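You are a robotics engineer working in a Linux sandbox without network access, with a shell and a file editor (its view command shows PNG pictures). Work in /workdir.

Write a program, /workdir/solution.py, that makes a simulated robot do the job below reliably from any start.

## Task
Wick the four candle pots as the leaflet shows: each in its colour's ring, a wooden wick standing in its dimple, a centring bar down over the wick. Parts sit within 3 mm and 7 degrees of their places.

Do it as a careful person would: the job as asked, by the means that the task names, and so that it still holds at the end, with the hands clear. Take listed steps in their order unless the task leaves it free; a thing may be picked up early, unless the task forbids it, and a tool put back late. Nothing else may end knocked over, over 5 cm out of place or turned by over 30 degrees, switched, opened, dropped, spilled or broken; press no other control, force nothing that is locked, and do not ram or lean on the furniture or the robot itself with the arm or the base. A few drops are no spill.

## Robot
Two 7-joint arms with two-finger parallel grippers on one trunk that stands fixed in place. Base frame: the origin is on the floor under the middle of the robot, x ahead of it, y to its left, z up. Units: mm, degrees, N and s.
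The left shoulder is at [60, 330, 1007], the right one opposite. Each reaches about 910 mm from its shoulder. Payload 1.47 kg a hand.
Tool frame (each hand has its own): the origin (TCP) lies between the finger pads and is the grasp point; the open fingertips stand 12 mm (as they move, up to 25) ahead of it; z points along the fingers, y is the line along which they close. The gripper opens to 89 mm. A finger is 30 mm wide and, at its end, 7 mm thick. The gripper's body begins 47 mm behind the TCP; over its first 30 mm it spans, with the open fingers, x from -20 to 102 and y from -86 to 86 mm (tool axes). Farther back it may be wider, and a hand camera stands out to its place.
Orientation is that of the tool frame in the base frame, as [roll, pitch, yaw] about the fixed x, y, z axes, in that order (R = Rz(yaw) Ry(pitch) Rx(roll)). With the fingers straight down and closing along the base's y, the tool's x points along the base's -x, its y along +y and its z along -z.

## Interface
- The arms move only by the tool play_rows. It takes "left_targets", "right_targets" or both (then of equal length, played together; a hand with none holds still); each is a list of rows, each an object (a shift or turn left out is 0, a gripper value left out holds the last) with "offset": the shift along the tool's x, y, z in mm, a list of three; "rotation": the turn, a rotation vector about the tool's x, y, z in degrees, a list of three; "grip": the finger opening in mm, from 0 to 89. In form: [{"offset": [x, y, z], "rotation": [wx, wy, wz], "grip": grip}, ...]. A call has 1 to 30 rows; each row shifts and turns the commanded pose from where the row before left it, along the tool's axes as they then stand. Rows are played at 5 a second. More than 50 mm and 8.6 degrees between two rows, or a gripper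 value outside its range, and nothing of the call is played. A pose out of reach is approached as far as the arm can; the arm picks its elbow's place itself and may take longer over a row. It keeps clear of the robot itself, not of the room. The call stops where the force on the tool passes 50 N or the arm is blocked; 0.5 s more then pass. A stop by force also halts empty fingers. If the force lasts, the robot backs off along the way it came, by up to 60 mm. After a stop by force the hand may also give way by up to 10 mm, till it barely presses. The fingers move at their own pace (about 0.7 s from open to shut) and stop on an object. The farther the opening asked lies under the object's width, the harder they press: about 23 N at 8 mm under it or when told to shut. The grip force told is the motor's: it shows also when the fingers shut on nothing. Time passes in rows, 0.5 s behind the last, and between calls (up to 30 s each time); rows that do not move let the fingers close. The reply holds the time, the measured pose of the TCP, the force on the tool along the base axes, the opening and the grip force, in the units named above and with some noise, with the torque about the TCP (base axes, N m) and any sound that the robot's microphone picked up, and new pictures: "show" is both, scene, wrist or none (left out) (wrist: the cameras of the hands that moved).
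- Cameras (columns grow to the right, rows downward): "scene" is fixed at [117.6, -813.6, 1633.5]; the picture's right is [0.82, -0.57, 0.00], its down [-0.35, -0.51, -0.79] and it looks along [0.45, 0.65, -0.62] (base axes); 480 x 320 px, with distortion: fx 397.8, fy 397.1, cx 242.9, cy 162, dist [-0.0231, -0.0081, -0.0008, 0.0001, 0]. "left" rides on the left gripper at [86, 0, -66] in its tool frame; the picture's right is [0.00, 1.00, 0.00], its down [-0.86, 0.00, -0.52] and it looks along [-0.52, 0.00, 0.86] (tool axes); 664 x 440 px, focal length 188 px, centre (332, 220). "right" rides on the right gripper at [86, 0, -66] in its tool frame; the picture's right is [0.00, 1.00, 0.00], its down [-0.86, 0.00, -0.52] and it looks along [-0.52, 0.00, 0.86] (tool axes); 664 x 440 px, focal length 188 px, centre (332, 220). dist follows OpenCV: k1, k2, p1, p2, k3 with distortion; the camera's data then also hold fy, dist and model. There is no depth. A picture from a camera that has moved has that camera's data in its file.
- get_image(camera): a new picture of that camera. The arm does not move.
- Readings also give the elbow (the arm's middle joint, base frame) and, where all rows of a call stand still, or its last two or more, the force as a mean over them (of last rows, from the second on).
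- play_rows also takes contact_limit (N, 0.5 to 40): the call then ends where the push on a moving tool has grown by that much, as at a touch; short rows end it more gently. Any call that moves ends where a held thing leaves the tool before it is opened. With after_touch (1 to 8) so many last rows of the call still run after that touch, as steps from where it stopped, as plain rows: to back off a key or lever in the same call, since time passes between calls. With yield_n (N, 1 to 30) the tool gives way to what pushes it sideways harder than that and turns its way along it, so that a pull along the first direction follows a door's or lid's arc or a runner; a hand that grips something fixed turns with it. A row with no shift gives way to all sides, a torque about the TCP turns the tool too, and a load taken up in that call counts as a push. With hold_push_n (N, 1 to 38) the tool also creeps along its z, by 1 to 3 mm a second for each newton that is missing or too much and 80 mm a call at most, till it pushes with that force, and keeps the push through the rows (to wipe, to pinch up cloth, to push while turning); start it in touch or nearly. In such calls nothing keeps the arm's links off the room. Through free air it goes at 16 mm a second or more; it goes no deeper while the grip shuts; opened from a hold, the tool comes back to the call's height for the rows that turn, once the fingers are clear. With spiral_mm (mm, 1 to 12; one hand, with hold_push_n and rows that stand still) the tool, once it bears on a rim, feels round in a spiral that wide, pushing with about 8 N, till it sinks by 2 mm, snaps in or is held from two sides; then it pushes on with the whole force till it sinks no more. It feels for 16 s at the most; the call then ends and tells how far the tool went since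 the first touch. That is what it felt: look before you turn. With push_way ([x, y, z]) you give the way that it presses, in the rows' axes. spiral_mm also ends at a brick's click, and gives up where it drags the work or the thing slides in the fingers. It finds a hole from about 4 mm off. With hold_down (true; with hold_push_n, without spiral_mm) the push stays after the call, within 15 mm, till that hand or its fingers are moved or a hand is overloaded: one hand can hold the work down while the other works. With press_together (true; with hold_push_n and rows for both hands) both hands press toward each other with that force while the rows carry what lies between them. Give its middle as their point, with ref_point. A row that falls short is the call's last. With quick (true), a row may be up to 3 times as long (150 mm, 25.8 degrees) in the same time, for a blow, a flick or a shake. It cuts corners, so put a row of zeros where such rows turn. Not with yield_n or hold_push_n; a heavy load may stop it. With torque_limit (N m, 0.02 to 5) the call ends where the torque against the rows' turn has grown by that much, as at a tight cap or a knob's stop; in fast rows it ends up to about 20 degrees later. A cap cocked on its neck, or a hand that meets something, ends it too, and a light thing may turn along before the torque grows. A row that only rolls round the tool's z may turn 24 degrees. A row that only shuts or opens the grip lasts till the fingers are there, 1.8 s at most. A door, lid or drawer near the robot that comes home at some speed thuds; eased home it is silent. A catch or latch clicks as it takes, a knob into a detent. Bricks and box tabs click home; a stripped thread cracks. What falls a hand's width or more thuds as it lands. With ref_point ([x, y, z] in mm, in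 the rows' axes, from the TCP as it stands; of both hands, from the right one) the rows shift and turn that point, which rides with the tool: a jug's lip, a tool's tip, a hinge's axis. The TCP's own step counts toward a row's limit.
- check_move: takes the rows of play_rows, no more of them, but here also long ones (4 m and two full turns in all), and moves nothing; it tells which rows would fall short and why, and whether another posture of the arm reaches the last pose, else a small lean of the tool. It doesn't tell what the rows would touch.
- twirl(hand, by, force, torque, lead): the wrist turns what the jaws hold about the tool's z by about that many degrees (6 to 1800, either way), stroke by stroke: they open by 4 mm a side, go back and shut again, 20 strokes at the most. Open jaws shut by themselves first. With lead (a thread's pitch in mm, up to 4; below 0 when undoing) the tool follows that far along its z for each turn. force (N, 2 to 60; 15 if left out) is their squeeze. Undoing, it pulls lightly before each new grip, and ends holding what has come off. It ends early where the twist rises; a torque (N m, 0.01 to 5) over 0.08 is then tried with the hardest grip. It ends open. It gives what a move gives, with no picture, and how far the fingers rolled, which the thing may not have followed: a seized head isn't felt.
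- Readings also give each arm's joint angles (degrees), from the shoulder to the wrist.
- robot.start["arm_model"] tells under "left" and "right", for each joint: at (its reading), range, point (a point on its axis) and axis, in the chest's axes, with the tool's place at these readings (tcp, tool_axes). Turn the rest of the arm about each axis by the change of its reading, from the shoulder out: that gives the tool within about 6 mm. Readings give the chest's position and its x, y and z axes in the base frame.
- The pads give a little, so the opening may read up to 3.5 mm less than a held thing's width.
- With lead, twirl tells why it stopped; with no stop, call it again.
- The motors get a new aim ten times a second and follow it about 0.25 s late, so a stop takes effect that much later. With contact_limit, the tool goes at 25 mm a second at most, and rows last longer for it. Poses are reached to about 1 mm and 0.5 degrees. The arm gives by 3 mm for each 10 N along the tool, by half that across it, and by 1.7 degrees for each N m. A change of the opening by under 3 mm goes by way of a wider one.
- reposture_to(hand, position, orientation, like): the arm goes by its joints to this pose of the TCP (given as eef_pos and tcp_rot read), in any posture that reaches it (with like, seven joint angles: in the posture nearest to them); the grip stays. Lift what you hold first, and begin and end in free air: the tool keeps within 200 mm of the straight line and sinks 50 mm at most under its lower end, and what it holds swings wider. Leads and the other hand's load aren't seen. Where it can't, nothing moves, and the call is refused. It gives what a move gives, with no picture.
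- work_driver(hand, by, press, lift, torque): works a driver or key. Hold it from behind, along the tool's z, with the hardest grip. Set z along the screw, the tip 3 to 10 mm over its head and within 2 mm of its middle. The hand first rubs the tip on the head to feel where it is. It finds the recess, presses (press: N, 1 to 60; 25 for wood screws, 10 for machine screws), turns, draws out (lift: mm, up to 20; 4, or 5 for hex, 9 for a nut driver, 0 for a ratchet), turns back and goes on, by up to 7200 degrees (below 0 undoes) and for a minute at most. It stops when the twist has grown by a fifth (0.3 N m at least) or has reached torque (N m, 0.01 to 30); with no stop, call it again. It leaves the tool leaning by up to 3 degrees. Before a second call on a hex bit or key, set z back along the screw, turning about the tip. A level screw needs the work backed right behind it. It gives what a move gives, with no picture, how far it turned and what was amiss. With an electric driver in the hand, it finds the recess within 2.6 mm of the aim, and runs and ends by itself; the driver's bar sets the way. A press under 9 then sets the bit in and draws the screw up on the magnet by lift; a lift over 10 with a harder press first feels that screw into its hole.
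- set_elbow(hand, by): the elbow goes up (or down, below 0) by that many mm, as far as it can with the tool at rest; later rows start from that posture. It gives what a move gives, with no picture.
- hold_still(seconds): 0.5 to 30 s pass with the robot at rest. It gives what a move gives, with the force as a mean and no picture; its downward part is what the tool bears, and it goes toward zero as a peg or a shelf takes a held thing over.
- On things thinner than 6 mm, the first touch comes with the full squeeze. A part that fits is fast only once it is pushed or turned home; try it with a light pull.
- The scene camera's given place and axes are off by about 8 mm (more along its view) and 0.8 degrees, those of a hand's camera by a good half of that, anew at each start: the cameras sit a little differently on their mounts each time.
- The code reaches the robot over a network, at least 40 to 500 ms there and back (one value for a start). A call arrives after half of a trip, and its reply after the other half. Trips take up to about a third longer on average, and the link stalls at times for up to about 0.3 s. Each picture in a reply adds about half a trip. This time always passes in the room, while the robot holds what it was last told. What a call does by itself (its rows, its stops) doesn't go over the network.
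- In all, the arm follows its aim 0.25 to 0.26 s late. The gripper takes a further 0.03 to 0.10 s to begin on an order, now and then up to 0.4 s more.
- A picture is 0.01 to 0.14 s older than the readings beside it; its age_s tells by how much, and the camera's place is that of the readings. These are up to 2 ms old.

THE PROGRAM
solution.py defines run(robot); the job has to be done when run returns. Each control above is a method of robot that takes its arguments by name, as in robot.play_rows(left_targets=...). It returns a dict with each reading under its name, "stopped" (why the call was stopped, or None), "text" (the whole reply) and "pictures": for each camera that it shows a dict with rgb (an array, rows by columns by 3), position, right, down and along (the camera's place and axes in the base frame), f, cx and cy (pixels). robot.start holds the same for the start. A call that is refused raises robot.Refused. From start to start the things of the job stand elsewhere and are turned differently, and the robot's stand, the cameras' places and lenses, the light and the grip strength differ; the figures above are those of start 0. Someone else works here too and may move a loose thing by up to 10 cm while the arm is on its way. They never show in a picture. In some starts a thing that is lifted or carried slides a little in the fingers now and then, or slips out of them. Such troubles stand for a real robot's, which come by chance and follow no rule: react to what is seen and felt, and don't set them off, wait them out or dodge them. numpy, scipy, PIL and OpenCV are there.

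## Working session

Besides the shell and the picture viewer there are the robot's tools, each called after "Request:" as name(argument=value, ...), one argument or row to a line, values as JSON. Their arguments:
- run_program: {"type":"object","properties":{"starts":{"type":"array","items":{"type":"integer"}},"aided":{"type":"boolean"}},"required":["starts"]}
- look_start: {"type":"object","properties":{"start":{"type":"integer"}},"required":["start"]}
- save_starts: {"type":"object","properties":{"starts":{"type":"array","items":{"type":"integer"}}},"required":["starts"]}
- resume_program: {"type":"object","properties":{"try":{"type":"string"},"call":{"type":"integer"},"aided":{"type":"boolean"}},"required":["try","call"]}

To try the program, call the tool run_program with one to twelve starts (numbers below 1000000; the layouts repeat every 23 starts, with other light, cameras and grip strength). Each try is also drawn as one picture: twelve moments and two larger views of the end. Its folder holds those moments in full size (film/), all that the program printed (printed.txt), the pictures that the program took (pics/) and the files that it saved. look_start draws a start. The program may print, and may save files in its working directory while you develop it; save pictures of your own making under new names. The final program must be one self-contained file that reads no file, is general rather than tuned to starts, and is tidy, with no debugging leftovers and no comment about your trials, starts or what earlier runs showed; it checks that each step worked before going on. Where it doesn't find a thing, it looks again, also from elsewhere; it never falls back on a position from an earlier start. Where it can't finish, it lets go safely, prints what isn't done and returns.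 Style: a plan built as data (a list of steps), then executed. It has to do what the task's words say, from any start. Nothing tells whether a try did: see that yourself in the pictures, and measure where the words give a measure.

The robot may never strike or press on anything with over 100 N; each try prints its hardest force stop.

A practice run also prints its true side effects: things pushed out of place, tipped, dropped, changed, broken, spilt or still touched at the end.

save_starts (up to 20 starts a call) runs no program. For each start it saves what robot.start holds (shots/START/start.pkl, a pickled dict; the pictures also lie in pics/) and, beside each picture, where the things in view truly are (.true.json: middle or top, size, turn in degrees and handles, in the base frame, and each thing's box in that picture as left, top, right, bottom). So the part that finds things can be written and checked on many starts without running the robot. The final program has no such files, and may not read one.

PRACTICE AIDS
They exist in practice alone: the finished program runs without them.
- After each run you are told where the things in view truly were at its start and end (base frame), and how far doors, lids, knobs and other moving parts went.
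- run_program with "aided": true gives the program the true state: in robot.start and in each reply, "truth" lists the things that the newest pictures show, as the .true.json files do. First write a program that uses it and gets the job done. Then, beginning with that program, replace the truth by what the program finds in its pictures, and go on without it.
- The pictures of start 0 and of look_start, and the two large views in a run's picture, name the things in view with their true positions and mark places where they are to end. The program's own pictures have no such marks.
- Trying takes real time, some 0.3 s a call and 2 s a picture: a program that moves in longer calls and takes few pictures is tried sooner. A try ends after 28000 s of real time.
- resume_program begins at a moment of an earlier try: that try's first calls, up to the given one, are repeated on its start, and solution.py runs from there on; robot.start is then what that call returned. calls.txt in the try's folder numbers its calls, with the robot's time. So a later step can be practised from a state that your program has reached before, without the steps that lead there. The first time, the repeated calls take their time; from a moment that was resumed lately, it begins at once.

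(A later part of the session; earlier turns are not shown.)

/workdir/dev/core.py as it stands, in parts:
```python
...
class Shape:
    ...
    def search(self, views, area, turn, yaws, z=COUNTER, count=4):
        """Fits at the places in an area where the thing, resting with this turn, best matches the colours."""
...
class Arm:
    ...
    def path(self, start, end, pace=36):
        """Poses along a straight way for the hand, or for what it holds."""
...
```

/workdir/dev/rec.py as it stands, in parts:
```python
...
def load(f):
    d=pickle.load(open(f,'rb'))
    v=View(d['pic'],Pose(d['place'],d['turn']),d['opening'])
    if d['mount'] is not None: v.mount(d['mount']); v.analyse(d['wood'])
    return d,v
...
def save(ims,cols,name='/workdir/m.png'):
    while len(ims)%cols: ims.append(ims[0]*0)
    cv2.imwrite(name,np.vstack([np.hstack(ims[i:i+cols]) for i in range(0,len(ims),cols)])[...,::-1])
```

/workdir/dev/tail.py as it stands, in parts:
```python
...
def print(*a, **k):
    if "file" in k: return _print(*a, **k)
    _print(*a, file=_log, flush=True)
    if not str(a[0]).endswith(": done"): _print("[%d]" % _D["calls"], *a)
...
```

```bash
cd /workdir; awk '/#9[5-9] /{p=1} p' runs/011_start5/log.txt | sed -e 's/ J \[.*//' | cut -c1-200 | head -150
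```

```text
   #95 r t199.0 [ 717.8 -194.   996.9] h40 l24 w64.4 F [-0.1  0.1 -0. ] st547   
   #96 r t200.8 [ 718.4 -195.1 1043.4] h40 l24 w64.4 F [-1.4  0.3 -0.3] st565   
   #97 r t202.7 [ 660.3 -174.3 1046.6] h15 l30 w88.8 F [ 0.3 -0.7 -0.5] st480   
   #98 r t204.8 [ 660.5 -174.5 1047.1] h15 l30 w88.8 F [ 0.   0.  -0.1] st481   
     fit sits green 2 [ 722.4 -189.4  921.1] d [-0.6  0.5 -0.9] [ 0.2 -0.9 -0. ] e0.53 c1.00
seat pot green: done
  choose blue pot [ 537.7 -409.3  910. ] tilt 0 right h10 l25 w56 m7.5 -> [ 739.4 -268.2  922. ] blue
   #99 r t208.7 [ 523.1 -412.3 1043.9] h10 l25 w68.0 F [-0.1 -0.2 -0.4] st382   
   #100 r t210.0 [ 523.6 -411.1 1000.2] h10 l25 w68.0 F [ 0.  -0.6 -0.1] st357   
   #101 r t211.3 [ 523.5 -410.9 1000.4] h10 l25 w68.0 F [-0.  -0.2  0.2] st357   
     fit measure blue 1 [ 538.1 -409.5  910. ] d [ 0.4 -0.1  0. ] [0. 0. 0.] e0.66 c1.00
   #102 r t212.9 [ 534.8 -409.9  986.5] h10 l25 w68.0 F [-0.1 -0.2  0.3] st360   
   #103 r t214.0 [ 534.  -410.6  987.7] h10 l25 w68.0 F [-0.1  0.  -1.1] st359   
   #104 r t216.8 [ 535.2 -409.5  955.2] h10 l25 w68.0 F [ 0.2  0.8 -0.7] st345   
   #105 r t218.1 [ 535.2 -409.6  955.5] h10 l25 w68.0 F [-0.1 -0.3  0. ] st345   
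     fit measure blue 1 [ 538.2 -408.8  910. ] d [0.1 0.7 0. ] [0. 0. 0.] e0.54 c0.92
   #106 r t220.4 [ 535.2 -409.6  955.4] h10 l25 w55.7 F [ 0.  -0.1 -0. ] st345   
   #107 r t221.8 [ 534.  -410.2  976.5] h10 l25 w55.7 F [-0.7 -0.6 -0.2] st353  heldErr [  1.2  -0.2 -19.1] tilt 1 
   #108 r t223.2 [ 535.8 -410.5  988.2] h10 l25 w55.0 F [ 0.  -0.5 -0.9] st361  heldErr [ -1.6   0.1 -20.8] tilt 0 
   #109 r t225.6 [ 735.4 -266.5  989.8] h-20 l25 w54.6 F [0.2 0.7 2. ] st544  heldErr [-22.1   8.3  -6.4] tilt 71 
   #110 r t226.7 [ 737.1 -266.2  988.3] h-20 l25 w54.6 F [ 0.  -1.2  4.4] st546  heldErr [-22.8   8.2  -5.9] tilt 74 
   #111 r t228.0 [ 737.1 -266.2  988.3] h-20 l25 w54.6 F [-0.3 -0.5  4.7] st546  heldErr [-22.8   8.2  -5.9] tilt 74 
     fit check_hold blue 1 [ 754.  -272.8  937.6] d [12.3 -5.  -5.4] [-1.3 -3.4  0. ] e0.31 c0.91
slid blue pot 14mm 4deg
     fit measure rack 1 [ 714.5 -150.6  910. ] d [0.4 0.3 0. ] [ 0.   0.  -0.1] e0.50 c0.25
   #112 r t230.1 [ 736.6 -267.1  999.3] h-20 l25 w54.6 F [-0.4 -0.5 -1.8] st549  heldErr [-35.9  13.2  -0.5] tilt 74 
   #113 r t231.2 [ 725.6 -261.5 1005.1] h-20 l21 w54.6 F [ 0.2  0.6 -0.6] st558  heldErr [-35.1  13.    1.8] tilt 78 
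   #114 r t232.3 [ 725.8 -262.4  992.4] h-20 l21 w54.6 F [ 0.9 -0.8  0.5] st551  heldErr [-34.6  13.9   2.4] tilt 77 
   #115 r t233.7 [ 725.4 -261.9  991.4] h-20 l22 w54.6 F [ 0.1 -0.  -1.1] st550  heldErr [-35.2  13.4   2.4] tilt 77 
     fit check_hold blue 1 [ 748.1 -270.2  952.2] d [ 9.1 -2.8 12.5] [0.2 0.5 0. ] e0.28 c0.84
slid blue pot 16mm 1deg
   #116 r t235.5 [ 725.8 -262.6 1005.8] h-20 l22 w54.6 F [-0.3 -0.3 -0.5] st555  heldErr [-44.7  15.9 -10.6] tilt 77 
   #117 r t237.2 [ 716.5 -273.3 1006. ] h10 l22 w54.6 F [ 0.8  0.5 -1.2] st535  heldErr [-46.5  -8.1 -10.9] tilt 77 
   #118 r t238.3 [ 715.6 -272.3  979.3] h10 l22 w54.6 F [-2.  -0.4  4.3] st526  heldErr [-46.6  -7.9  -9.1] tilt 79 
   #119 r t239.6 [ 715.6 -272.3  979.4] h10 l22 w54.6 F [-1.2 -0.4  3.9] st526  heldErr [-46.6  -7.9  -9.2] tilt 79 
     fit check_hold blue 1 [ 743.7 -267.3  939.2] d [ 4.5  0.9 -1. ] [-0.1  0.4 -0. ] e0.30 c0.56
slid blue pot 5mm 0deg
   #120 r t241.3 [ 711.2 -273.3  978.9] h10 l23 w54.6 F [0.4 0.  3.8] st518  heldErr [-50.8  -8.9  -9.2] tilt 78 
   #121 r t242.8 [ 710.8 -273.3  978.8] h10 l23 w54.6 F [-0.6  0.1  0.5] st517 stopped in row 2 (right hand): touch; the commanded pose now lies on t heldErr [-51.5  -8.9  -9.1] tilt 78 
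  the blue pot did not come to bear at its place
   #122 r t243.9 [ 710.2 -274.4  980.3] h10 l22 w54.6 F [ 0.6 -0.2 -0.5] st521  heldErr [-51.6  -9.7  -8.1] tilt 79 
   #123 r t245.0 [ 711.  -273.   979.1] h10 l22 w54.6 F [ 0.7  0.8 -1.7] st518  heldErr [-51.6  -9.1  -8.3] tilt 78 
   #124 r t246.2 [ 711.1 -272.7  982.9] h10 l22 w54.6 F [-0.1 -0.5 -1.7] st520  heldErr [-50.7  -9.4  -9.1] tilt 78 
   #125 r t247.5 [ 711.4 -273.4  982.2] h10 l22 w54.6 F [ 0.3  0.1 -0.9] st522  heldErr [-51.8  -9.7  -8.1] tilt 79 
   #126 r t248.6 [ 710.7 -273.6  979.5] h10 l22 w54.6 F [ 0.2  0.3 -1.4] st518  heldErr [-51.3  -8.5  -8.7] tilt 78 
   #127 r t249.9 [ 710.8 -273.9  979.5] h10 l22 w54.6 F [-0.  -0.2 -1. ] st518  heldErr [-51.4  -9.2  -8.7] tilt 78 
     fit check_hold blue 1 [ 743.4 -267.6  938.1] d [ 3.   1.  -1.7] [ 0.3 -1.5  0. ] e0.32 c0.47
slid blue pot 4mm 2deg
   #128 r t251.5 [ 707.6 -273.6  981.8] h10 l21 w54.6 F [ 0.3  0.6 -1. ] st523  heldErr [-54.9 -10.4  -5.4] tilt 80 
   #129 r t252.6 [ 708.3 -275.4  981. ] h10 l20 w54.6 F [ 0.3 -0.6 -0.9] st525  heldErr [-54.5  -9.7  -5.4] tilt 80 
   #130 r t253.7 [ 708.4 -273.6  982.1] h10 l21 w54.6 F [-0.9 -0.2 -0.5] st522  heldErr [-54.8 -10.6  -5.9] tilt 79 
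   #131 r t254.8 [ 707.9 -274.5  981.8] h10 l20 w54.6 F [ 0.2  0.6 -1.4] st525  heldErr [-55.1 -10.6  -5.2] tilt 80 
   #132 r t256.4 [ 708.  -274.5  977.9] h10 l20 w54.6 F [-0.7 -0.3  0.4] st523 stopped in row 2 (right hand): touch; the commanded pose now lies on t heldErr [-54.2 -10.6  -5.3] tilt 80 
  the blue pot did not come to bear at its place
   #133 r t257.5 [ 708.6 -273.5  979.3] h10 l20 w54.6 F [ 0.2  0.6 -1. ] st524  heldErr [-54.8 -10.6  -4.7] tilt 80 
   #134 r t258.7 [ 706.9 -274.6  981.5] h10 l21 w54.6 F [-0.4  0.8 -0.7] st522  heldErr [-54.2 -10.5  -5.2] tilt 80 
   #135 r t259.8 [ 708.1 -274.   981.7] h10 l21 w54.6 F [-0.4  0.  -1.8] st524  heldErr [-54.3 -10.1  -5.2] tilt 80 
   #136 r t261.1 [ 708.1 -274.   981.7] h10 l21 w54.6 F [-0.1 -0.3 -0.9] st524  heldErr [-54.3 -10.1  -5.2] tilt 80 
     fit check_hold blue 1 [ 743.3 -267.3  939.2] d [ 3.1  0.4 -0. ] [ 0.3 -1.7  0. ] e0.32 c0.50
slid blue pot 3mm 2deg
   #137 r t262.6 [ 706.1 -275.   982.9] h10 l19 w54.6 F [ 0.7 -1.1 -1.3] st530  heldErr [-58.1 -10.4  -3.4] tilt 81 
   #138 r t263.8 [ 705.  -274.4  982.2] h10 l19 w54.6 F [ 0.1  0.  -1. ] st530  heldErr [-57.9 -11.1  -3.5] tilt 82 
   #139 r t264.9 [ 705.2 -274.4  982.4] h10 l19 w54.6 F [0.1 0.9 0.1] st530  heldErr [-58.1 -11.1  -3.7] tilt 82 
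   #140 r t266.3 [ 705.8 -275.2  977.2] h10 l19 w54.6 F [ 0.1  0.2 -0.8] st525  heldErr [-58.  -10.3  -4. ] tilt 81 
   #141 r t267.4 [ 705.3 -274.8  977.1] h10 l19 w54.6 F [0.8 0.6 1.2] st527  heldErr [-58.3 -10.7  -3.5] tilt 82 
   #142 r t268.8 [ 705.1 -274.7  977. ] h10 l19 w54.6 F [0.7 0.2 1.5] st528 stopped in row 2 (right hand): touch; the commanded pose now lies on t heldErr [-58.  -10.8  -3.4] tilt 82 
   #143 r t270.2 [ 705.3 -274.7  977. ] h10 l19 w54.6 F [-0.4  0.1  0.3] st528  heldErr [-58.2 -10.8  -3.4] tilt 82 
   #144 r t271.4 [ 705.3 -274.8  977.3] h10 l19 w54.6 F [-0.2  0.  -1.2] st528  heldErr [-58.2 -10.7  -3.7] tilt 82 
   #145 r t272.8 [ 705.6 -274.7  977. ] h10 l19 w54.6 F [-0.1  0.7  0.4] st528 stopped in row 2 (right hand): touch; the commanded pose now lies on t heldErr [-58.5 -10.8  -3.4] tilt 82 
   #146 r t274.2 [ 705.6 -274.8  977. ] h10 l19 w54.6 F [-0.4  0.1 -0.4] st528  heldErr [-58.5 -10.7  -3.4] tilt 82 
   #147 r t275.4 [ 705.6 -274.8  977.5] h10 l19 w54.6 F [ 0.   0.5 -1.5] st528  heldErr [-58.5 -10.7  -3.9] tilt 82 
   #148 r t276.9 [ 705.2 -274.7  977. ] h10 l19 w54.6 F [ 0.1 -1.4 -0.5] st528 stopped in row 3 (right hand): touch; the commanded pose now lies on t heldErr [-58.1 -10.8  -3.4] tilt 82 
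   #149 r t278.3 [ 705.2 -274.7  977. ] h10 l19 w54.6 F [-0.5 -0.1 -0.1] st528  heldErr [-58.1 -10.8  -3.4] tilt 82 
   #150 r t279.4 [ 705.3 -274.8  977.4] h10 l19 w54.6 F [ 0.5 -0.4 -0.6] st528  heldErr [-58.2 -10.7  -3.8] tilt 82 
   #151 r t280.8 [ 705.5 -274.7  977. ] h10 l19 w54.6 F [-0.5 -0.1  0.4] st528 stopped in row 2 (right hand): touch; the commanded pose now lies on t heldErr [-58.4 -10.8  -3.4] tilt 82 
   #152 r t282.2 [ 705.5 -274.7  977. ] h10 l19 w54.6 F [-0.2  0.3 -0. ] st528  heldErr [-58.4 -10.8  -3.4] tilt 82 
   #153 r t283.4 [ 704.6 -274.5  977.5] h10 l19 w54.6 F [ 0.4 -1.2 -1.6] st527  heldErr [-58.5 -11.   -2.9] tilt 82 
  the blue pot did not come to bear at its place
   #154 r t284.4 [ 705.7 -275.2  979.7] h10 l19 w54.6 F [ 0.8 -0.1 -0.7] st529  heldErr [-57.6 -10.3  -3.1] tilt 82 
   #155 r t285.6 [ 704.7 -274.8  982.5] h10 l19 w54.6 F [ 2.   0.3 -1.5] st529  heldErr [-57.6 -10.7  -3.9] tilt 82 
   #156 r t288.4 [ 591.5 -287.6  982.1] h15 l19 w54.6 F [ 0.4  1.  -1.1] st423  heldErr [-56.9 -15.8  -3.8] tilt 81 
   #157 r t289.6 [ 592.7 -290.4  969.6] h15 l19 w54.6 F [ 0.4 -0.9 -1.9] st420  heldErr [-57.  -16.1  -4.2] tilt 81 
   #158 r t291.0 [ 592.7 -290.2  969.6] h15 l19 w54.6 F [-0.1  0.1 -0.8] st420  heldErr [-57.  -15.3  -4.2] tilt 81 
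     fit check_hold blue 1 [ 611.2 -284.6  927. ] d [-13.3  -3.6   0.9] [-0.7  2.8  0. ] e0.12 c0.35
slid blue pot 14mm 3deg
   #159 r t292.6 [ 604.5 -284.7  969. ] h15 l22 w54.6 F [ 0.  1. -1.] st420  heldErr [-42.9 -12.3  -6.3] tilt 79 
   #160 r t293.7 [ 604.9 -286.9  967.4] h15 l22 w54.6 F [ 0.5 -0.1 -0.9] st416  heldErr [-43.5 -12.1  -7. ] tilt 78 
   #161 r t295.1 [ 604.9 -286.8  967.4] h15 l22 w54.6 F [-0.2  0.  -0.9] st417  heldErr [-43.5 -12.2  -7. ] tilt 78 
     fit check_hold blue 1 [ 626.  -280.7  925.7] d [-0.2 -0.  -0.2] [ 0.3 -1.1 -0. ] e0.11 c0.28
   #162 r t296.6 [ 604.8 -286.5  966.7] h15 l21 w54.6 F [-0.1  0.1 -0.5] st422  heldErr [-42.9 -12.4  -5.5] tilt 80 
   #163 r t297.7 [ 605.1 -285.5  966.8] h15 l20 w54.6 F [-0.1  1.5 -1.7] st424  heldErr [-43.1 -12.5  -5.5] tilt 80 
   #164 r t299.3 [ 605.2 -285.6  964. ] h15 l20 w54.6 F [ 0.8  0.2 -1.2] st423 stopped in row 1 (right hand): touch; the commanded pose now lies on t heldErr [-43.2 -12.3  -5.7] tilt 80 
  the blue pot did not come to bear at its place
   #165 r t301.2 [ 603.9 -285.9  965.7] h15 l21 w54.6 F [ 0.5  0.1 -0.9] st420  heldErr [-43.  -12.   -5.6] tilt 79 
   #166 r t302.3 [ 604.9 -286.8  967. ] h15 l21 w54.6 F [-0.4  0.  -0.8] st422  heldErr [-43.  -12.1  -5.9] tilt 79 
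   #167 r t303.5 [ 605.2 -285.6  967.4] h14 l21 w54.6 F [-0.2 -0.9 -0.7] st424  heldErr [-43.3 -12.2  -5.1] tilt 80 
   #168 r t304.8 [ 605.2 -285.7  967.5] h15 l21 w54.6 F [ 0.1  0.1 -0.8] st424  heldErr [-43.3 -12.1  -5.2] tilt 80 
     fit check_hold blue 1 [ 626.3 -279.8  926.2] d [1.  0.1 0.9] [ 0.  -0.2 -0. ] e0.12 c0.30
   #169 r t306.4 [ 603.5 -286.   965.9] h15 l20 w54.6 F [ 0.5  0.1 -1.3] st423  heldErr [-43.5 -11.9  -6.5] tilt 80 
   #170 r t307.9 [ 603.8 -286.5  963.5] h15 l20 w54.6 F [ 0.4 -0.1 -0.2] st422 stopped in row 1 (right hand): touch; the commanded pose now lies on t heldErr [-43.8 -12.4  -6.1] tilt 80 
  the blue pot did not come to bear at its place
   #171 r t309.0 [ 604.1 -285.1  966.3] h15 l21 w54.6 F [ 0.2  0.3 -1. ] st423  heldErr [-44.1 -11.9  -7. ] tilt 80 
   #172 r t310.1 [ 603.7 -286.4  966.1] h15 l21 w54.6 F [-0.1  0.6 -0.2] st422  heldErr [-43.8 -11.7  -6.8] tilt 80 
   #173 r t311.4 [ 604.4 -285.5  965.8] h15 l20 w54.6 F [-0.6 -0.5 -1. ] st424  heldErr [-44.4 -12.4  -6.4] tilt 80 
   #174 r t312.7 [ 604.4 -285.6  965.9] h15 l20 w54.6 F [-0.2 -0.1 -1.2] st424  heldErr [-44.4 -12.3  -6.5] tilt 80 
     fit check_hold blue 1 [ 623.5 -280.5  922.3] d [-1.5 -0.5 -2.2] [-0.2  0.7 -0. ] e0.11 c0.30
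   #175 r t314.2 [ 605.1 -285.6  969.3] h15 l22 w54.6 F [-0.1  0.3 -0.9] st420  heldErr [-41.9 -11.9  -5.2] tilt 79 
   #176 r t315.5 [ 605.1 -285.6  964.4] h15 l21 w54.6 F [-0.3  0.7  0.1] st420  heldErr [-41.9 -10.8  -5.2] tilt 79 
   #177 r t316.7 [ 605.  -285.2  964.3] h15 l21 w54.6 F [-0.1 -0.5  1.8] st420  heldErr [-42.7 -11.3  -5. ] tilt 79 
   #178 r t318.1 [ 605.1 -285.2  963. ] h15 l21 w54.6 F [-0.5  0.  -1.2] st419 stopped in row 3 (right hand): touch; the commanded pose now lies on t heldErr [-42.8 -11.4  -3.8] tilt 83 
   #179 r t319.6 [ 605.3 -284.9  963.9] h15 l21 w54.6 F [-0.1  0.1 -0.8] st420  heldErr [-42.  -11.6  -3.7] tilt 83 
   #180 r t320.6 [ 605.5 -285.2  964.4] h15 l21 w54.6 F [-0.3  0.1 -0.1] st420  heldErr [-42.2 -11.3  -3.2] tilt 83 
   #181 r t322.1 [ 605.7 -285.2  961.8] h15 l21 w54.6 F [-0.3  0.3 -0.2] st419 stopped in row 3 (right hand): touch; the commanded pose now lies on t heldErr [-42.4 -11.3  -3.6] tilt 83 
   #182 r t323.5 [ 605.7 -285.1  961.8] h15 l21 w54.6 F [ 0.3  0.  -0.3] st419  heldErr [-42.4 -11.4  -3.6] tilt 83 
   #183 r t324.7 [ 605.6 -285.1  962.3] h15 l21 w54.6 F [ 0.2  0.2 -1.2] st419  heldErr [-42.3 -11.4  -3.1] tilt 83 
   #184 r t326.1 [ 606.5 -284.9  961.5] h15 l21 w54.6 F [0.  0.5 0. ] st420 stopped in row 2 (right hand): touch; the commanded pose now lies on t heldErr [-42.2 -11.6  -3.2] tilt 83 
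   #185 r t327.5 [ 604.9 -285.4  961.5] h15 l21 w54.6 F [ 0.3  0.2 -0.2] st418  heldErr [-42.6 -11.1  -3.3] tilt 83 
   #186 r t328.8 [ 604.8 -285.4  962. ] h15 l21 w54.6 F [0.6 0.3 0.3] st419  heldErr [-42.5 -11.1  -3.8] tilt 83 
   #187 r t330.3 [ 605.7 -285.   961.4] h15 l21 w54.6 F [ 0.5  0.9 -0.4] st419 stopped in row 2 (right hand): touch; the commanded pose now lies on t heldErr [-42.4 -11.6  -3.2] tilt 84 
   #188 r t331.7 [ 605.7 -285.1  961.4] h15 l21 w54.6 F [-0.2  0.1 -0.4] st419  heldErr [-42.4 -11.4  -3.2] tilt 84 
   #189 r t332.8 [ 605.7 -285.1  961.9] h15 l21 w54.6 F [-0.3 -0.1 -0.6] st419  heldErr [-42.4 -11.4  -3.7] tilt 84 
  the blue pot did not come to bear at its place
   #190 r t333.9 [ 605.3 -284.8  964.6] h15 l21 w54.6 F [ 0.4  1.  -0.4] st421  heldErr [-43.  -11.6  -3.3] tilt 84 
   #191 r t335.0 [ 604.8 -286.1  968.1] h15 l21 w54.6 F [ 0.3 -0.9 -1.4] st420  heldErr [-42.6 -11.3  -2.9] tilt 83 
   #192 r t336.2 [ 604.7 -259.9  967.9] h15 l22 w54.6 F [ 0.2 -0.1 -0.7] st422  heldErr [-42.5 -11.6  -3.7] tilt 83 
   #193 r t337.5 [ 604.6 -259.5  968.1] h15 l22 w54.6 F [ 0.1  0.1 -1. ] st422  heldErr [-42.4 -11.1  -2.9] tilt 83 
     fit check_hold blue 1 [ 622.2 -254.6  923.5] d [-2.6 -0.8 -1.5] [ 0.2 -0.7 -0. ] e0.09 c0.35
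slid blue pot 3mm 1deg
   #194 r t339.1 [ 608.5 -259.2  970. ] h15 l20 w54.6 F [ 0.   0.6 -1.1] st431  heldErr [-40.3 -11.4  -1. ] tilt 85 
   #195 r t340.2 [ 608.9 -260.7  969.8] h15 l20 w54.6 F [ 0.9 -0.3 -0.8] st431  heldErr [-39.8 -10.8  -0.8] tilt 85 
   #196 r t341.4 [ 607.8 -260.   969.4] h15 l20 w54.6 F [-0.2  0.2 -1.3] st429  heldErr [-39.7 -10.7  -0.5] tilt 84 
   #197 r t342.6 [ 608.7 -258.8  966. ] h15 l20 w54.6 F [-0.4 -0.4 -0.9] st429  heldErr [-39.6 -10.9  -1.1] tilt 84 
   #198 r t343.8 [ 608.4 -259.8  966.2] h15 l21 w54.6 F [ 0.3  0.5 -1.3] st427  heldErr [-40.5 -10.6  -1.4] tilt 84 
   #199 r t345.4 [ 606.9 -260.3  960.8] h15 l21 w54.6 F [-0.3 -0.4  0.7] st424 stopped in row 3 (right hand): touch; the commanded pose now lies on t heldErr [-40.  -10.1  -1. ] tilt 84 
   #200 r t346.8 [ 606.9 -260.3  960.7] h15 l21 w54.6 F [-0.2  0.2  0.2] st423  heldErr [-40.  -10.1  -0.9] tilt 84 
   #201 r t347.9 [ 606.9 -260.3  961.2] h15 l21 w54.6 F [ 0.4 -0.4 -0.3] st424  heldErr [-40.  -10.1  -1.4] tilt 84 
   #202 r t349.3 [ 607.4 -260.2  960.6] h15 l21 w54.6 F [-0.4 -0.5 -0.6] st424 stopped in row 2 (right hand): touch; the commanded pose now lies on t heldErr [-40.5 -10.2  -0.8] tilt 84 
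   #203 r t350.7 [ 607.4 -260.2  960.6] h15 l21 w54.6 F [ 0.  -0.3  0.2] st424  heldErr [-40.5 -10.2  -0.8] tilt 84 
   #204 r t351.8 [ 606.4 -259.8  961.3] h15 l21 w54.6 F [ 0.1 -0.4 -1.2] st423  heldErr [-40.5 -10.6  -1.5] tilt 84 
   #205 r t353.3 [ 606.5 -260.6  960.7] h15 l21 w54.6 F [-0.3 -0.5 -0.6] st423 stopped in row 3 (right hand): touch; the commanded pose now lies on t heldErr [-40.6 -10.8  -0.9] tilt 84 
   #206 r t354.6 [ 607.1 -260.8  960.8] h15 l21 w54.6 F [-0.1 -0.1 -0. ] st423  heldErr [-40.2 -10.8  -1.1] tilt 84 
   #207 r t355.8 [ 606.9 -260.5  961.1] h15 l21 w54.6 F [ 0.   0.5 -1.2] st423  heldErr [-40.  -11.1  -1.4] tilt 84 
   #208 r t357.2 [ 607.5 -260.5  960.6] h15 l21 w54.6 F [-0.4  0.4 -0.5] st423 stopped in row 2 (right hand): touch; the commanded pose now lies on t heldErr [-39.6 -11.1  -0.8] tilt 85 
   #209 r t358.6 [ 606.5 -260.   960.7] h15 l21 w54.6 F [ 0.  -0.1 -0.3] st422  heldErr [-39.6 -10.6  -1. ] tilt 84 
   #210 r t359.7 [ 607.5 -260.7  961.2] h15 l21 w54.6 F [-0.8 -0.5 -1.6] st423  heldErr [-39.6 -10.9  -1.5] tilt 84 
   #211 r t361.2 [ 607.6 -260.6  961.5] h15 l21 w64.5 F [ 0.  -0.1 -0.2] st423   
   #212 r t362.3 [ 606.8 -260.3  973.7] h15 l21 w64.5 F [-0.4 -0.8 -0.3] st427   
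   #213 r t363.7 [ 608.2 -259.4  992.4] h15 l20 w64.5 F [ 0.4 -0.1 -0.2] st440   
   #214 r t365.1 [ 607.6 -257.8 1045.6] h15 l20 w64.5 F [-0.2  0.1 -0.6] st465   
   #215 r t366.6 [ 688.  -326.6 1043.2] h15 l30 w89.1 F [-0.8  0.1 -0.1] st492   
```

```bash
cd /workdir; cat dev/h2.py dev/rec.py; awk '/#215 /{p=1} p' runs/011_start5/log.txt | sed -e 's/ J \[.*//' | cut -c1-200 | head -90
```

```text
import sys; sys.path.insert(0,'/workdir/dev')
from rec import *
ims=[]
for f in sys.argv[1:]:
    d,v=load(f'/workdir/runs/{f}.pkl'); T=[t for t in d['truth'] if kind(t) not in (None,'rack')]
    P=[(t,tpose(t)) for t in T]; c=d['place']+(0 if d['held'] else unit(15)*55)
    t,p=min([x for x in P if kind(x[0])=='pot'],key=lambda x:level_distance(x[1].place,c))
    v.obstruct([q@shape(u).body for u,q in P if u is not t])
    ims.append(draw(v,[(shape(t),p,(255,255,255))],(252,160,412,340),3))
save(ims,3)
import sys, glob, pickle, re, importlib, time, numpy as np
sys.path.insert(0,'/workdir/dev')
import core as C
from core import *
np.set_printoptions(suppress=True, precision=1, linewidth=200)
def load(f):
    d=pickle.load(open(f,'rb'))
    v=View(d['pic'],Pose(d['place'],d['turn']),d['opening'])
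    if d['mount'] is not None: v.mount(d['mount']); v.analyse(d['wood'])
    return d,v
def kind(t):
    for k in ('rack','pot','wick','bar'):
        if k in t['name'] and 'wax' not in t['name']: return k
SH={'wick':wick_shape(),'bar':bar_shape(),**{c:pot_shape(c) for c in COLOURS}}
def shape(t):
    k=kind(t); return SH[t['name'].split()[0]] if k=='pot' else SH.get(k)
def tpose(t):
    k=kind(t); R=rot(UP*t['yaw'])
    if k=='rack': return Pose(np.array([*t['centre'][:2],910.])+R@[0,5,0],R)
    return Pose(np.array(t['centre'])-UP*KINDS[k].height/2,R)
def draw(v,items,box=None,scale=2):
    im=cv2.resize(v.rgb,None,fx=scale,fy=scale,interpolation=cv2.INTER_CUBIC)
    for sh,pose,col in items:
        eye=pose.inverse()@v.camera.place
        fr,bk=((n@eye)>(n*sh.point).sum(1) for n in (sh.face,sh.other))
        shown=np.where(sh.crease,fr|bk,fr^bk); P=pose@sh.point[shown]
        r,c=v.pixels(P); ok=((P-v.camera.place)@v.camera.turn[:,2]<v.depth[r,c])&(v.free[r,c]>0)
        for p in (v.project(P[ok])+.5)*scale-.5: cv2.circle(im,tuple(int(x*4) for x in p),4,col,-1,cv2.LINE_AA,2)
    if box: im=im[box[1]*scale:box[3]*scale,box[0]*scale:box[2]*scale]
    return im
def save(ims,cols,name='/workdir/m.png'):
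    while len(ims)%cols: ims.append(ims[0]*0)
    cv2.imwrite(name,np.vstack([np.hstack(ims[i:i+cols]) for i in range(0,len(ims),cols)])[...,::-1])
   #215 r t366.6 [ 688.  -326.6 1043.2] h15 l30 w89.1 F [-0.8  0.1 -0.1] st492   
   #216 r t367.9 [ 688.  -326.4 1042.7] h15 l30 w89.1 F [-0.4 -0.1  0.1] st491   
   #217 r t370.0 [ 686.2 -240.  1047.6] h15 l30 w89.1 F [-0.8  0.  -0.3] st493   
   #218 r t371.3 [ 686.3 -240.8 1047.6] h15 l30 w89.1 F [ 0.   0.1 -0. ] st493   
     fit measure rack 1 [ 714.1 -150.8  910. ] d [0.  0.1 0. ] [ 0.   0.  -0.1] e0.63 c1.00
   #219 r t373.6 [ 570.4 -326.  1043.7] h15 l30 w89.1 F [ 0.2  0.5 -0.3] st388   
   #220 r t375.0 [ 570.4 -326.2 1044.8] h15 l30 w89.1 F [ 0.3 -0.1  0.1] st389   
   #221 r t376.6 [ 595.  -264.2 1043.7] h15 l30 w89.1 F [ 0.3  0.  -0.5] st410   
   #222 r t377.9 [ 594.2 -264.9 1043.1] h15 l30 w89.1 F [0.1 0.2 0.2] st409   
   #223 r t379.6 [ 542.7 -221.7 1045.9] h15 l30 w89.1 F [0.5 0.4 0.2] st373   
   #224 r t381.0 [ 543.  -222.  1045.6] h15 l30 w89.1 F [ 0.1 -0.   0.2] st374   
     fit identify blue 3 [ 582.4 -240.6  935.1] d [-0.2  0.2 -2.9] [-2.8 12.5  0.1] e0.44 c0.96
     fit identify blue 3 [ 620.9 -258.5  957.4] d [ 5.4 -1.4 -8. ] [ 16.8 -14.5   1.2] e0.38 c0.97
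     fit identify blue 3 [ 705.4 -282.4  927.6] d [ 6.3  2.4 -6.5] [18.  -0.5  7.3] e0.37 c0.63
     fit identify blue 3 [ 734.7 -273.1  903.2] d [ 7.7 -2.9 -7.9] [ -8.8 -12.6  -2.4] e0.42 c0.66
     fit identify blue 3 [ 592.5 -267.6  959.8] d [-3.2 -0.8  0.2] [-2.5  9.6 -1.4] e0.30 c0.97
     found blue pot [ 582.7 -240.8  937.8] tilt 90
  choose blue pot [ 582.7 -240.8  937.8] tilt 90 right h105 l50 w56 m3.1 -> [ 600. -280.  910.] None
   #225 r t395.0 [ 595.  -280.8 1045.8] h105 l50 w68.1 F [ 0.  -0.4  0.5] st568   
   #226 r t396.3 [ 593.1 -281.9  990.4] h105 l50 w68.1 F [ 0.3 -0.1  0.6] st549   
   #227 r t397.6 [ 592.9 -282.1  990.3] h105 l50 w68.1 F [ 0.  -0.1 -0.3] st549   
     fit measure blue 1 [ 582.5 -240.7  937.8] d [0.1 0.1 0. ] [0.  0.  0.5] e0.46 c1.00
   #228 r t399.1 [ 591.5 -271.3  975.6] h106 l50 w68.1 F [-0.3 -0.2  0.8] st543   
   #229 r t400.2 [ 591.  -272.1  975.7] h106 l50 w68.1 F [-0.2  0.1  0.1] st543   
   #230 r t402.7 [ 590.4 -273.2  942.8] h106 l50 w68.1 F [-0.2 -0.6  0.4] st536   
   #231 r t404.0 [ 590.6 -273.3  943.3] h106 l50 w68.1 F [-0.1 -0.3  0.3] st536   
     fit measure blue 1 [ 580.5 -236.6  937.8] d [-2.7  4.   0. ] [ 0.  -0.  -1.4] e0.27 c1.00
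  the blue pot is not where it was
   #232 r t405.8 [ 590.4 -273.3  943.2] h105 l50 w75.9 F [-0.1  0.1  0.1] st534   
   #233 r t407.3 [ 590.2 -271.5 1046.1] h105 l50 w75.9 F [ 0.   0.3 -0.1] st562   
   #234 r t410.8 [ 537.6 -342.9 1044.4] h15 l30 w89.0 F [-0.5 -0.5 -0.2] st365   
   #235 r t412.1 [ 537.8 -343.1 1044.7] h15 l30 w89.0 F [ 0.1 -0.2  0.1] st365   
   #236 r t413.7 [ 561.8 -279.2 1047.5] h15 l30 w89.0 F [-0.2  0.1 -0.3] st385   
   #237 r t415.0 [ 561.5 -279.3 1047.3] h15 l30 w89.0 F [-0.2  0.1  0.1] st384   
   #238 r t416.7 [ 508.3 -236.  1044.2] h15 l30 w89.0 F [-0.9  0.2 -0.4] st342   
   #239 r t418.0 [ 508.8 -236.2 1044.3] h15 l30 w89.0 F [ 0.   0.1 -0.2] st343   
     fit identify blue 3 [ 614.5 -258.9  937.8] d [ 0.3  0.  -0.5] [ 1.6 -0.5 -0.1] e0.76 c1.00
     fit identify blue 3 [ 614.4 -259.1  948.3] d [ 0.9 -1.2 -8. ] [-6.3 -2.7 -0.2] e0.58 c0.88
     fit identify blue 3 [ 589.7 -269.6  958.8] d [ 5.5 -1.2  0.3] [ 12.5 -12.7   3.7] e0.30 c0.93
     fit identify blue 3 [ 586.8 -271.1  968.5] d [ 1.6  0.1 -8. ] [ 13.5 -12.  -10. ] e0.26 c0.93
     fit identify blue 3 [ 569.2 -277.9  935.9] d [0.1 8.  0.5] [ 8.9 -2.8  2.3] e0.44 c0.81
     found blue pot [ 614.2 -258.8  937.8] tilt 90
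  choose blue pot [ 614.2 -258.8  937.8] tilt 90 right h15 l50 w56 m4.4 -> [ 575. -255.  910.] None
   #240 r t431.1 [ 573.2 -267.9 1044.8] h15 l50 w68.1 F [ 0.2 -0.1  0.4] st314   
   #241 r t432.5 [ 573.3 -270.4  987.5] h15 l50 w68.1 F [ 0.4  0.6 -0.4] st291   
   #242 r t433.8 [ 573.4 -270.5  987.6] h15 l50 w68.1 F [ 0.   0.  -0.2] st292   
     fit measure blue 1 [ 614.9 -259.2  937.8] d [ 0.7 -0.3  0. ] [ 0.   0.  -0.1] e0.62 c1.00
   #243 r t435.3 [ 583.5 -267.3  975.7] h15 l50 w68.1 F [-0.9 -0.6  0.2] st299   
   #244 r t437.8 [ 583.3 -267.4  945.1] h15 l50 w68.1 F [-0.2  0.3  0. ] st293   
   #245 r t439.1 [ 583.3 -267.4  945.1] h15 l50 w68.1 F [ 0.1  0.2 -0. ] st293   
     fit measure blue 1 [ 615.1 -258.5  937.8] d [0.2 0.6 0. ] [ 0.   0.  -0.1] e0.60 c1.00
   #246 r t441.4 [ 583.3 -267.2  945.2] h15 l50 w55.2 F [-0.1  0.1  0.2] st294   
   #247 r t442.7 [ 583.1 -267.1  965.1] h15 l49 w55.2 F [ 0.  -0.8 -0.5] st298  heldErr [-0.5  0.1  0.3] tilt 90 
   #248 r t446.4 [ 579.  -248.4  965.3] h60 l-40 w55.2 F [-0.5 -0.1 -1.8] st599  heldErr [-0.3 -0.2  0.4] tilt 179 
   #249 r t447.6 [ 578.7 -248.3  958. ] h60 l-40 w55.2 F [ 1.5 -0.3  0. ] st596  heldErr [-0.1 -0.3  0.7] tilt 179 
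   #250 r t448.9 [ 578.7 -248.7  957.5] h60 l-40 w55.2 F [-0.1 -0.2 -1. ] st596  heldErr [-0.   0.1  0.2] tilt 179 
     fit check_hold blue 1 [ 583.6 -239.4  916.7] d [ 4.4  8.4 -9.3] [13.4 -7.7 -0. ] e0.58 c0.90
slid blue pot 13mm 15deg
   #251 r t451.4 [ 578.3 -248.9  967.8] h60 l-40 w55.2 F [-0.1  0.5 -0.3] st599  heldErr [-4.8 -9.5  9.9] tilt 179 
   #252 r t454.7 [ 563.  -254.7  968.1] h-0 l34 w55.2 F [ 0.1 -0.6 -1.2] st332  heldErr [-12.1  -0.6  -8.2] tilt 106 
   #253 r t455.9 [ 565.2 -256.1  953.8] h0 l34 w55.2 F [ 0.  -0.4 -1.9] st329  heldErr [-12.3  -0.4  -8. ] tilt 105 
   #254 r t457.3 [ 565.1 -255.9  954.1] h0 l34 w55.2 F [ 0.1  0.1 -1.1] st329  heldErr [-12.2  -0.6  -8.3] tilt 105 
     fit check_hold blue 1 [ 608.2 -255.7  958.7] d [ 1.  -0.4  5.4] [-0.  0.  0.] e0.74 c0.97
slid blue pot 5mm 0deg
  there is no place to put the blue pot down
   #255 r t459.9 [ 563.4 -254.8 1042.4] h0 l34 w55.2 F [ 0.4  0.1 -0.8] st366  heldErr [-13.5  -0.3 -13.9] tilt 105 
  there is no place to put the blue pot down
   #256 r t462.8 [ 563.7 -254.9 1096.5] h0 l34 w55.2 F [ 0.4  0.5 -1.8] st398  heldErr [-12.8  -0.2 -14. ] tilt 105 
   #257 r t464.5 [ 523.2 -326.9 1095.6] h15 l30 w55.2 F [-0.2  0.5 -0.5] st386  heldErr [-14.   -3.7 -12.7] tilt 110 
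   #258 r t465.9 [ 523.5 -326.7 1095.7] h15 l30 w55.2 F [-0.  -0.1 -1. ] st386  heldErr [-14.3  -2.9 -12.8] tilt 110 
   #259 r t467.8 [ 547.1 -261.6 1094.7] h15 l30 w55.2 F [-0.6  0.7 -1.3] st402  heldErr [-13.9  -3.1 -12.9] tilt 110 
   #260 r t469.2 [ 547.1 -261.6 1094.4] h15 l30 w55.2 F [-0.1 -0.1 -1.1] st402  heldErr [-13.9  -3.1 -12.6] tilt 110 
   #261 r t470.9 [ 493.8 -220.5 1093.4] h15 l30 w55.2 F [ 0.4 -0.8 -0.8] st368  heldErr [-13.6  -3.2 -12.6] tilt 110 
   #262 r t472.2 [ 494.3 -220.8 1093.3] h15 l30 w54.9 F [-0.3  0.2 -0.7] st369  heldErr [-14.1  -3.9 -12.4] tilt 110 
     fit identify blue 3 [ 451.1 -321.1  957.1] d [-3.4  1.2  8. ] [ 1.7 13.1 -7.1] e0.22 c1.00
     fit identify blue 3 [ 421.4 -334.6  927.2] d [-7.3 -5.7 -1.7] [-13.7   2.8   9.4] e0.19 c1.00
     fit identify blue 3 [ 481.3 -312.7  940.3] d [-8.  -3.4  1. ] [ 9.5  0.1 -1.2] e0.17 c1.00
     fit identify blue 3 [ 484.1 -294.5 1007.6] d [ 6.7  3.  -4.2] [ 16.8 -17.6   7.6] e0.18 c1.00
     fit identify blue 3 [ 462.8 -317.3  957.1] d [-5.5 -1.4  8. ] [ 20.  -16.4   3.5] e0.18 c1.00
   #263 r t481.5 [ 537.2 -191.9 1096.6] h15 l30 w54.9 F [ 0.4  0.5 -1.1] st407  heldErr [-14.   -3.8 -12.7] tilt 110 
   #264 r t482.9 [ 537.  -191.9 1096.7] h15 l30 w54.9 F [ 0.1 -0.  -1.1] st407  heldErr [-13.8  -3.8 -12.8] tilt 110 
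   #265 r t485.5 [ 480.9 -279.9 1094.9] h15 l30 w54.9 F [-0.1 -0.4 -0.4] st355  heldErr [-13.7  -3.7 -13. ] tilt 110 
   #266 r t487.6 [ 479.8 -280.4 1094.6] h15 l30 w54.9 F [ 0.1  0.2 -0.8] st354  heldErr [-13.6  -3.2 -12.7] tilt 110 
   #267 r t489.6 [ 573.1 -329.3 1096.5] h15 l30 w54.9 F [ 1.1 -0.9 -1.5] st422  heldErr [-13.9  -3.3 -12.7] tilt 110 
   #268 r t490.9 [ 572.8 -329.3 1096.7] h15 l30 w54.9 F [ 0.1 -0.1 -1.1] st422  heldErr [-13.6  -3.4 -12.9] tilt 110 
     fit identify blue 3 [ 484.5 -286.4 1023.2] d [0.9 0.6 1.3] [-3.7  2.6  2.8] e0.27 c1.00
     fit identify blue 3 [ 481.8 -274.7 1028.1] d [ 2.3 -3.6  6.2] [  0.2   4.  -10. ] e0.27 c1.00
     fit identify blue 3 [ 509.2 -277.8  995.6] d [-4.1  8.  -1.9] [-20.   -0.3   2.5] e0.25 c1.00
     fit identify blue 3 [ 509.3 -277.1  996.6] d [-0.1  1.9 -0.9] [-19.9   0.3   7.5] e0.25 c1.00
     fit identify blue 3 [ 484.5 -286.3 1023.1] d [3.6 3.9 1.2] [-3.7  2.6  2.7] e0.27 c1.00
```

View /workdir/runs/011_start5/film.png

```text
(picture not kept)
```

```bash
cd /workdir; cat > dev/v.py <<'E'
import sys; sys.path.insert(0,'/workdir/dev')
from rec import *
run=sys.argv[1]; ims=[]
for n in sys.argv[2:]:
    d=pickle.load(open(f'/workdir/runs/{run}/v{int(n):04d}.pkl','rb'))
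    im=cv2.resize(d['pic']['rgb'][110:400,192:472],None,fx=1.5,fy=1.5,interpolation=cv2.INTER_CUBIC).copy()
    cv2.putText(im,n,(5,20),0,0.7,(255,0,0),2); ims.append(im)
save(ims,3)
E
python dev/v.py 011_start5 105 111 115 158 224 231 245 250 254; sed -n 100,112p runs/011_start5/calls.txt | cut -c1-200
```

```text
100 210.0 s play_rows
101 211.3 s play_rows
102 212.9 s play_rows
103 214.0 s play_rows
104 216.8 s play_rows
105 218.1 s play_rows
106 220.4 s play_rows
107 221.8 s play_rows
108 223.2 s play_rows
109 225.6 s play_rows
110 226.7 s play_rows
111 228.0 s play_rows
112 230.1 s play_rows
```

View /workdir/m.png

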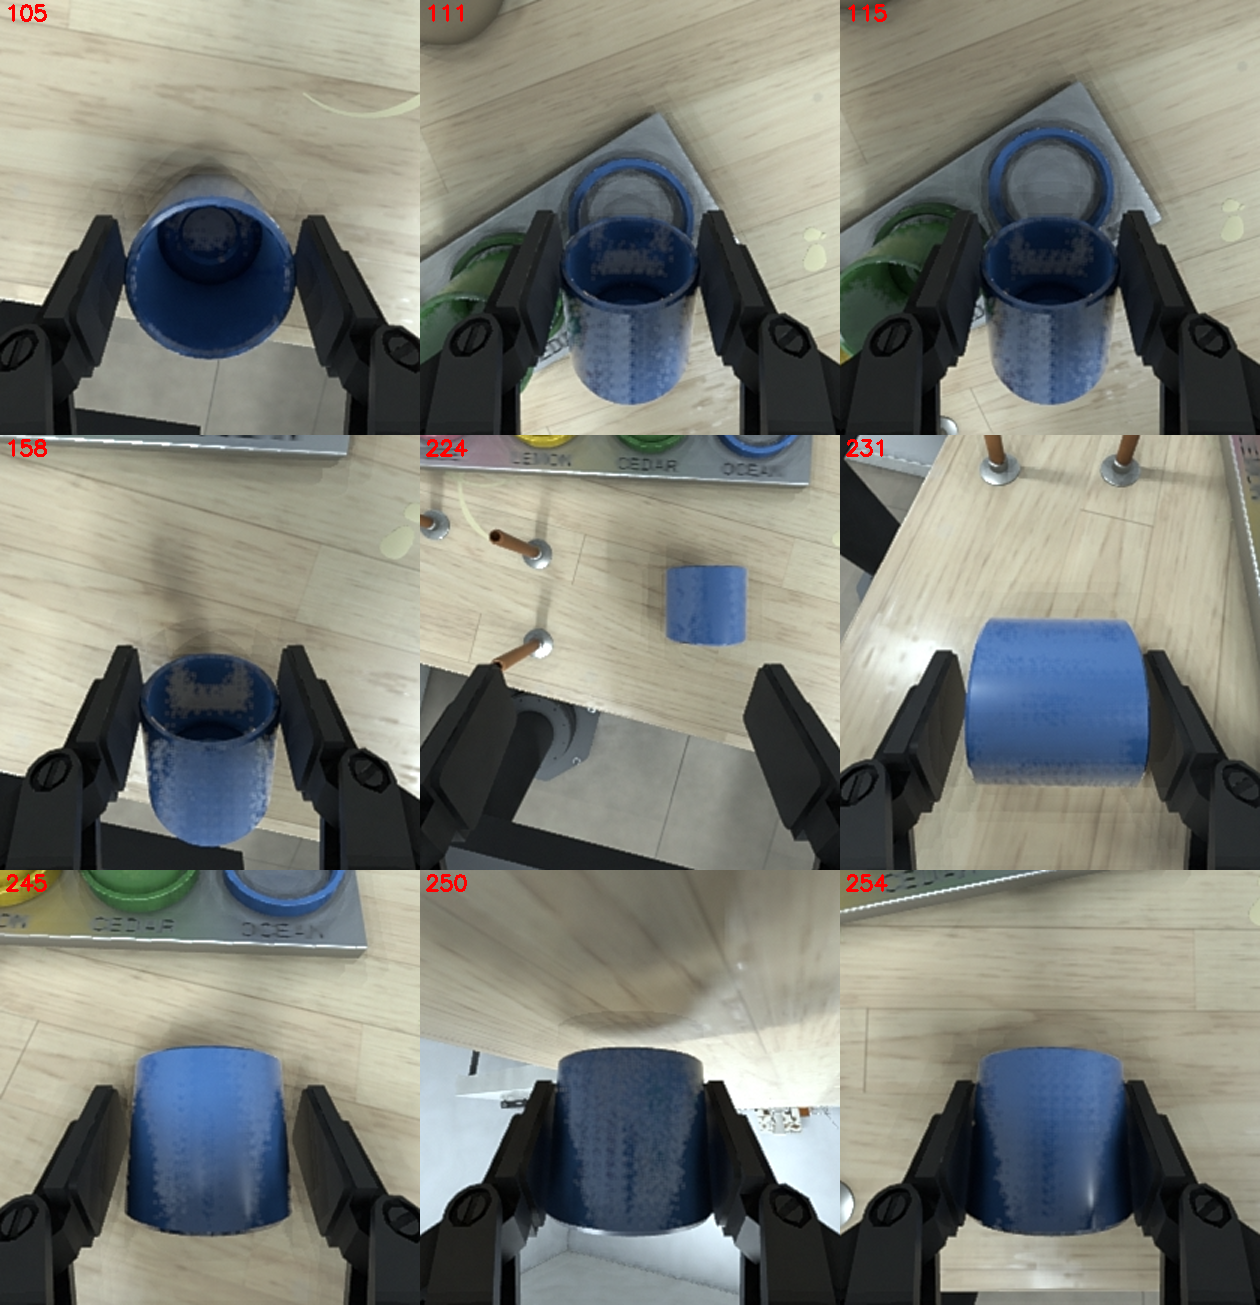

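```bash
cd /workdir; python - <<'E'
import re,glob,numpy as np
for f in sorted(glob.glob('runs/0[01][019]_start*/log.txt')):
    if not re.search('runs/(009|010|011)',f): continue
    prev=None; k=0; name=''; out=[]
    for l in open(f):
        if 'choose' in l: name=' '.join(l.split()[1:3]).split('[')[0]
        if 'fit check_hold' in l: prev='skip'
        m=re.search(r'#(\d+) r t([\d.]+) \[([^\]]*)\].*heldErr \[([^\]]*)\] tilt (\d+)',l)
        if l.lstrip().startswith('#') and not m: prev=None;k=0
        if m:
            e=np.array(m[4].split(),float); p=np.array(m[3].split(),float); k+=1
            base=np.zeros(3) if prev is None else prev
            if not isinstance(base,str) and np.linalg.norm(e-base)>2.8 and k<9 and int(m[1])<400 and not ('011_start5' in f and int(m[1])>110): out.append(f"{name} k{k} d{np.round(e-base)} t{m[5]}")
            prev=e
    print(f.split('/')[1], '; '.join(out)[:420])
E
```

```text
009_start12 yellow pot k3 d[-0. -1. -3.] t0; bar  k3 d[-2. -1. -4.] t2
009_start15 
009_start16 
009_start17 
009_start4 blue pot k3 d[ 1. -0. -6.] t0
009_start7 
010_start10 
010_start12 
010_start15 
010_start16 
010_start3 
010_start4 blue pot k3 d[-1.  0. -4.] t0
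010_start7 
010_start9 
011_start0 
011_start1 
011_start11 blue pot k1 d[ 1.  0. -6.] t0
011_start13 
011_start14 
011_start16 
011_start18 
011_start19 
011_start2 
011_start5 blue pot k1 d[  1.  -0. -19.] t1; blue pot k2 d[-3.  0. -2.] t0; blue pot k3 d[-20.   8.  14.] t71
011_start6 
011_start8 
```

```bash
cd /workdir; python - <<'E'
import re,glob,numpy as np,collections,pickle
S=collections.defaultdict(list)
for f in sorted(glob.glob('runs/01[01]_start*/log.txt')):
    if '011_start5/' in f: continue
    for l in open(f):
        m=re.search(r'fit (\w+) (\w+) (\d+) .* e([\d.]+) c([\d.]+)',l)
        if m and m[1] in('check_hold','measure','sits'): S[m[1],m[2] if m[2] in('wick','bar','rack') else 'pot'].append((float(m[4]),float(m[5])))
for k,v in sorted(S.items()):
    v=np.array(v); print(k,len(v),'edge',np.sort(v[:,0])[:8],'med',np.median(v[:,0]),'col',np.sort(v[:,1])[:4])
d=pickle.load(open('runs/011_start5/v0245.pkl','rb'))
print([t for t in d['truth'] if 'blue' in t['name']])
E
```

```text
('check_hold', 'bar') 78 edge [0.41 0.41 0.42 0.42 0.44 0.45 0.45 0.45] med 0.52 col [0.57 0.61 0.69 0.73]
('check_hold', 'pot') 73 edge [0.39 0.43 0.43 0.45 0.45 0.46 0.46 0.46] med 0.51 col [0.93 0.94 0.95 0.95]
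('check_hold', 'wick') 72 edge [0.37 0.38 0.38 0.39 0.39 0.39 0.4  0.4 ] med 0.435 col [0.98 0.99 1.   1.  ]
('measure', 'bar') 160 edge [0.01 0.1  0.36 0.37 0.37 0.38 0.39 0.39] med 0.58 col [0.05 0.05 0.26 0.37]
('measure', 'pot') 147 edge [0.01 0.03 0.08 0.48 0.49 0.49 0.5  0.5 ] med 0.57 col [0.   0.04 0.08 0.83]
('measure', 'rack') 233 edge [0.44 0.48 0.49 0.49 0.49 0.49 0.49 0.5 ] med 0.56 col [0.2  0.21 0.21 0.21]
('measure', 'wick') 144 edge [0.4  0.41 0.44 0.44 0.44 0.44 0.44 0.44] med 0.47 col [0.91 0.92 0.97 0.97]
('sits', 'bar') 80 edge [0.55 0.56 0.56 0.56 0.57 0.57 0.57 0.58] med 0.615 col [0.24 0.38 0.45 0.46]
('sits', 'pot') 80 edge [0.44 0.45 0.45 0.45 0.46 0.46 0.47 0.47] med 0.51 col [0.88 0.91 0.94 0.94]
('sits', 'wick') 80 edge [0.3  0.33 0.34 0.34 0.35 0.35 0.35 0.35] med 0.38 col [0.2  0.23 0.24 0.24]
[{'name': 'blue candle pot', 'centre': [590.0, -265.0, 938.0], 'size': [56.0, 56.0, 50.0], 'yaw': -75.0, 'tilt': 90, 'foot_top_z': [905.0, 971.0]}]
```

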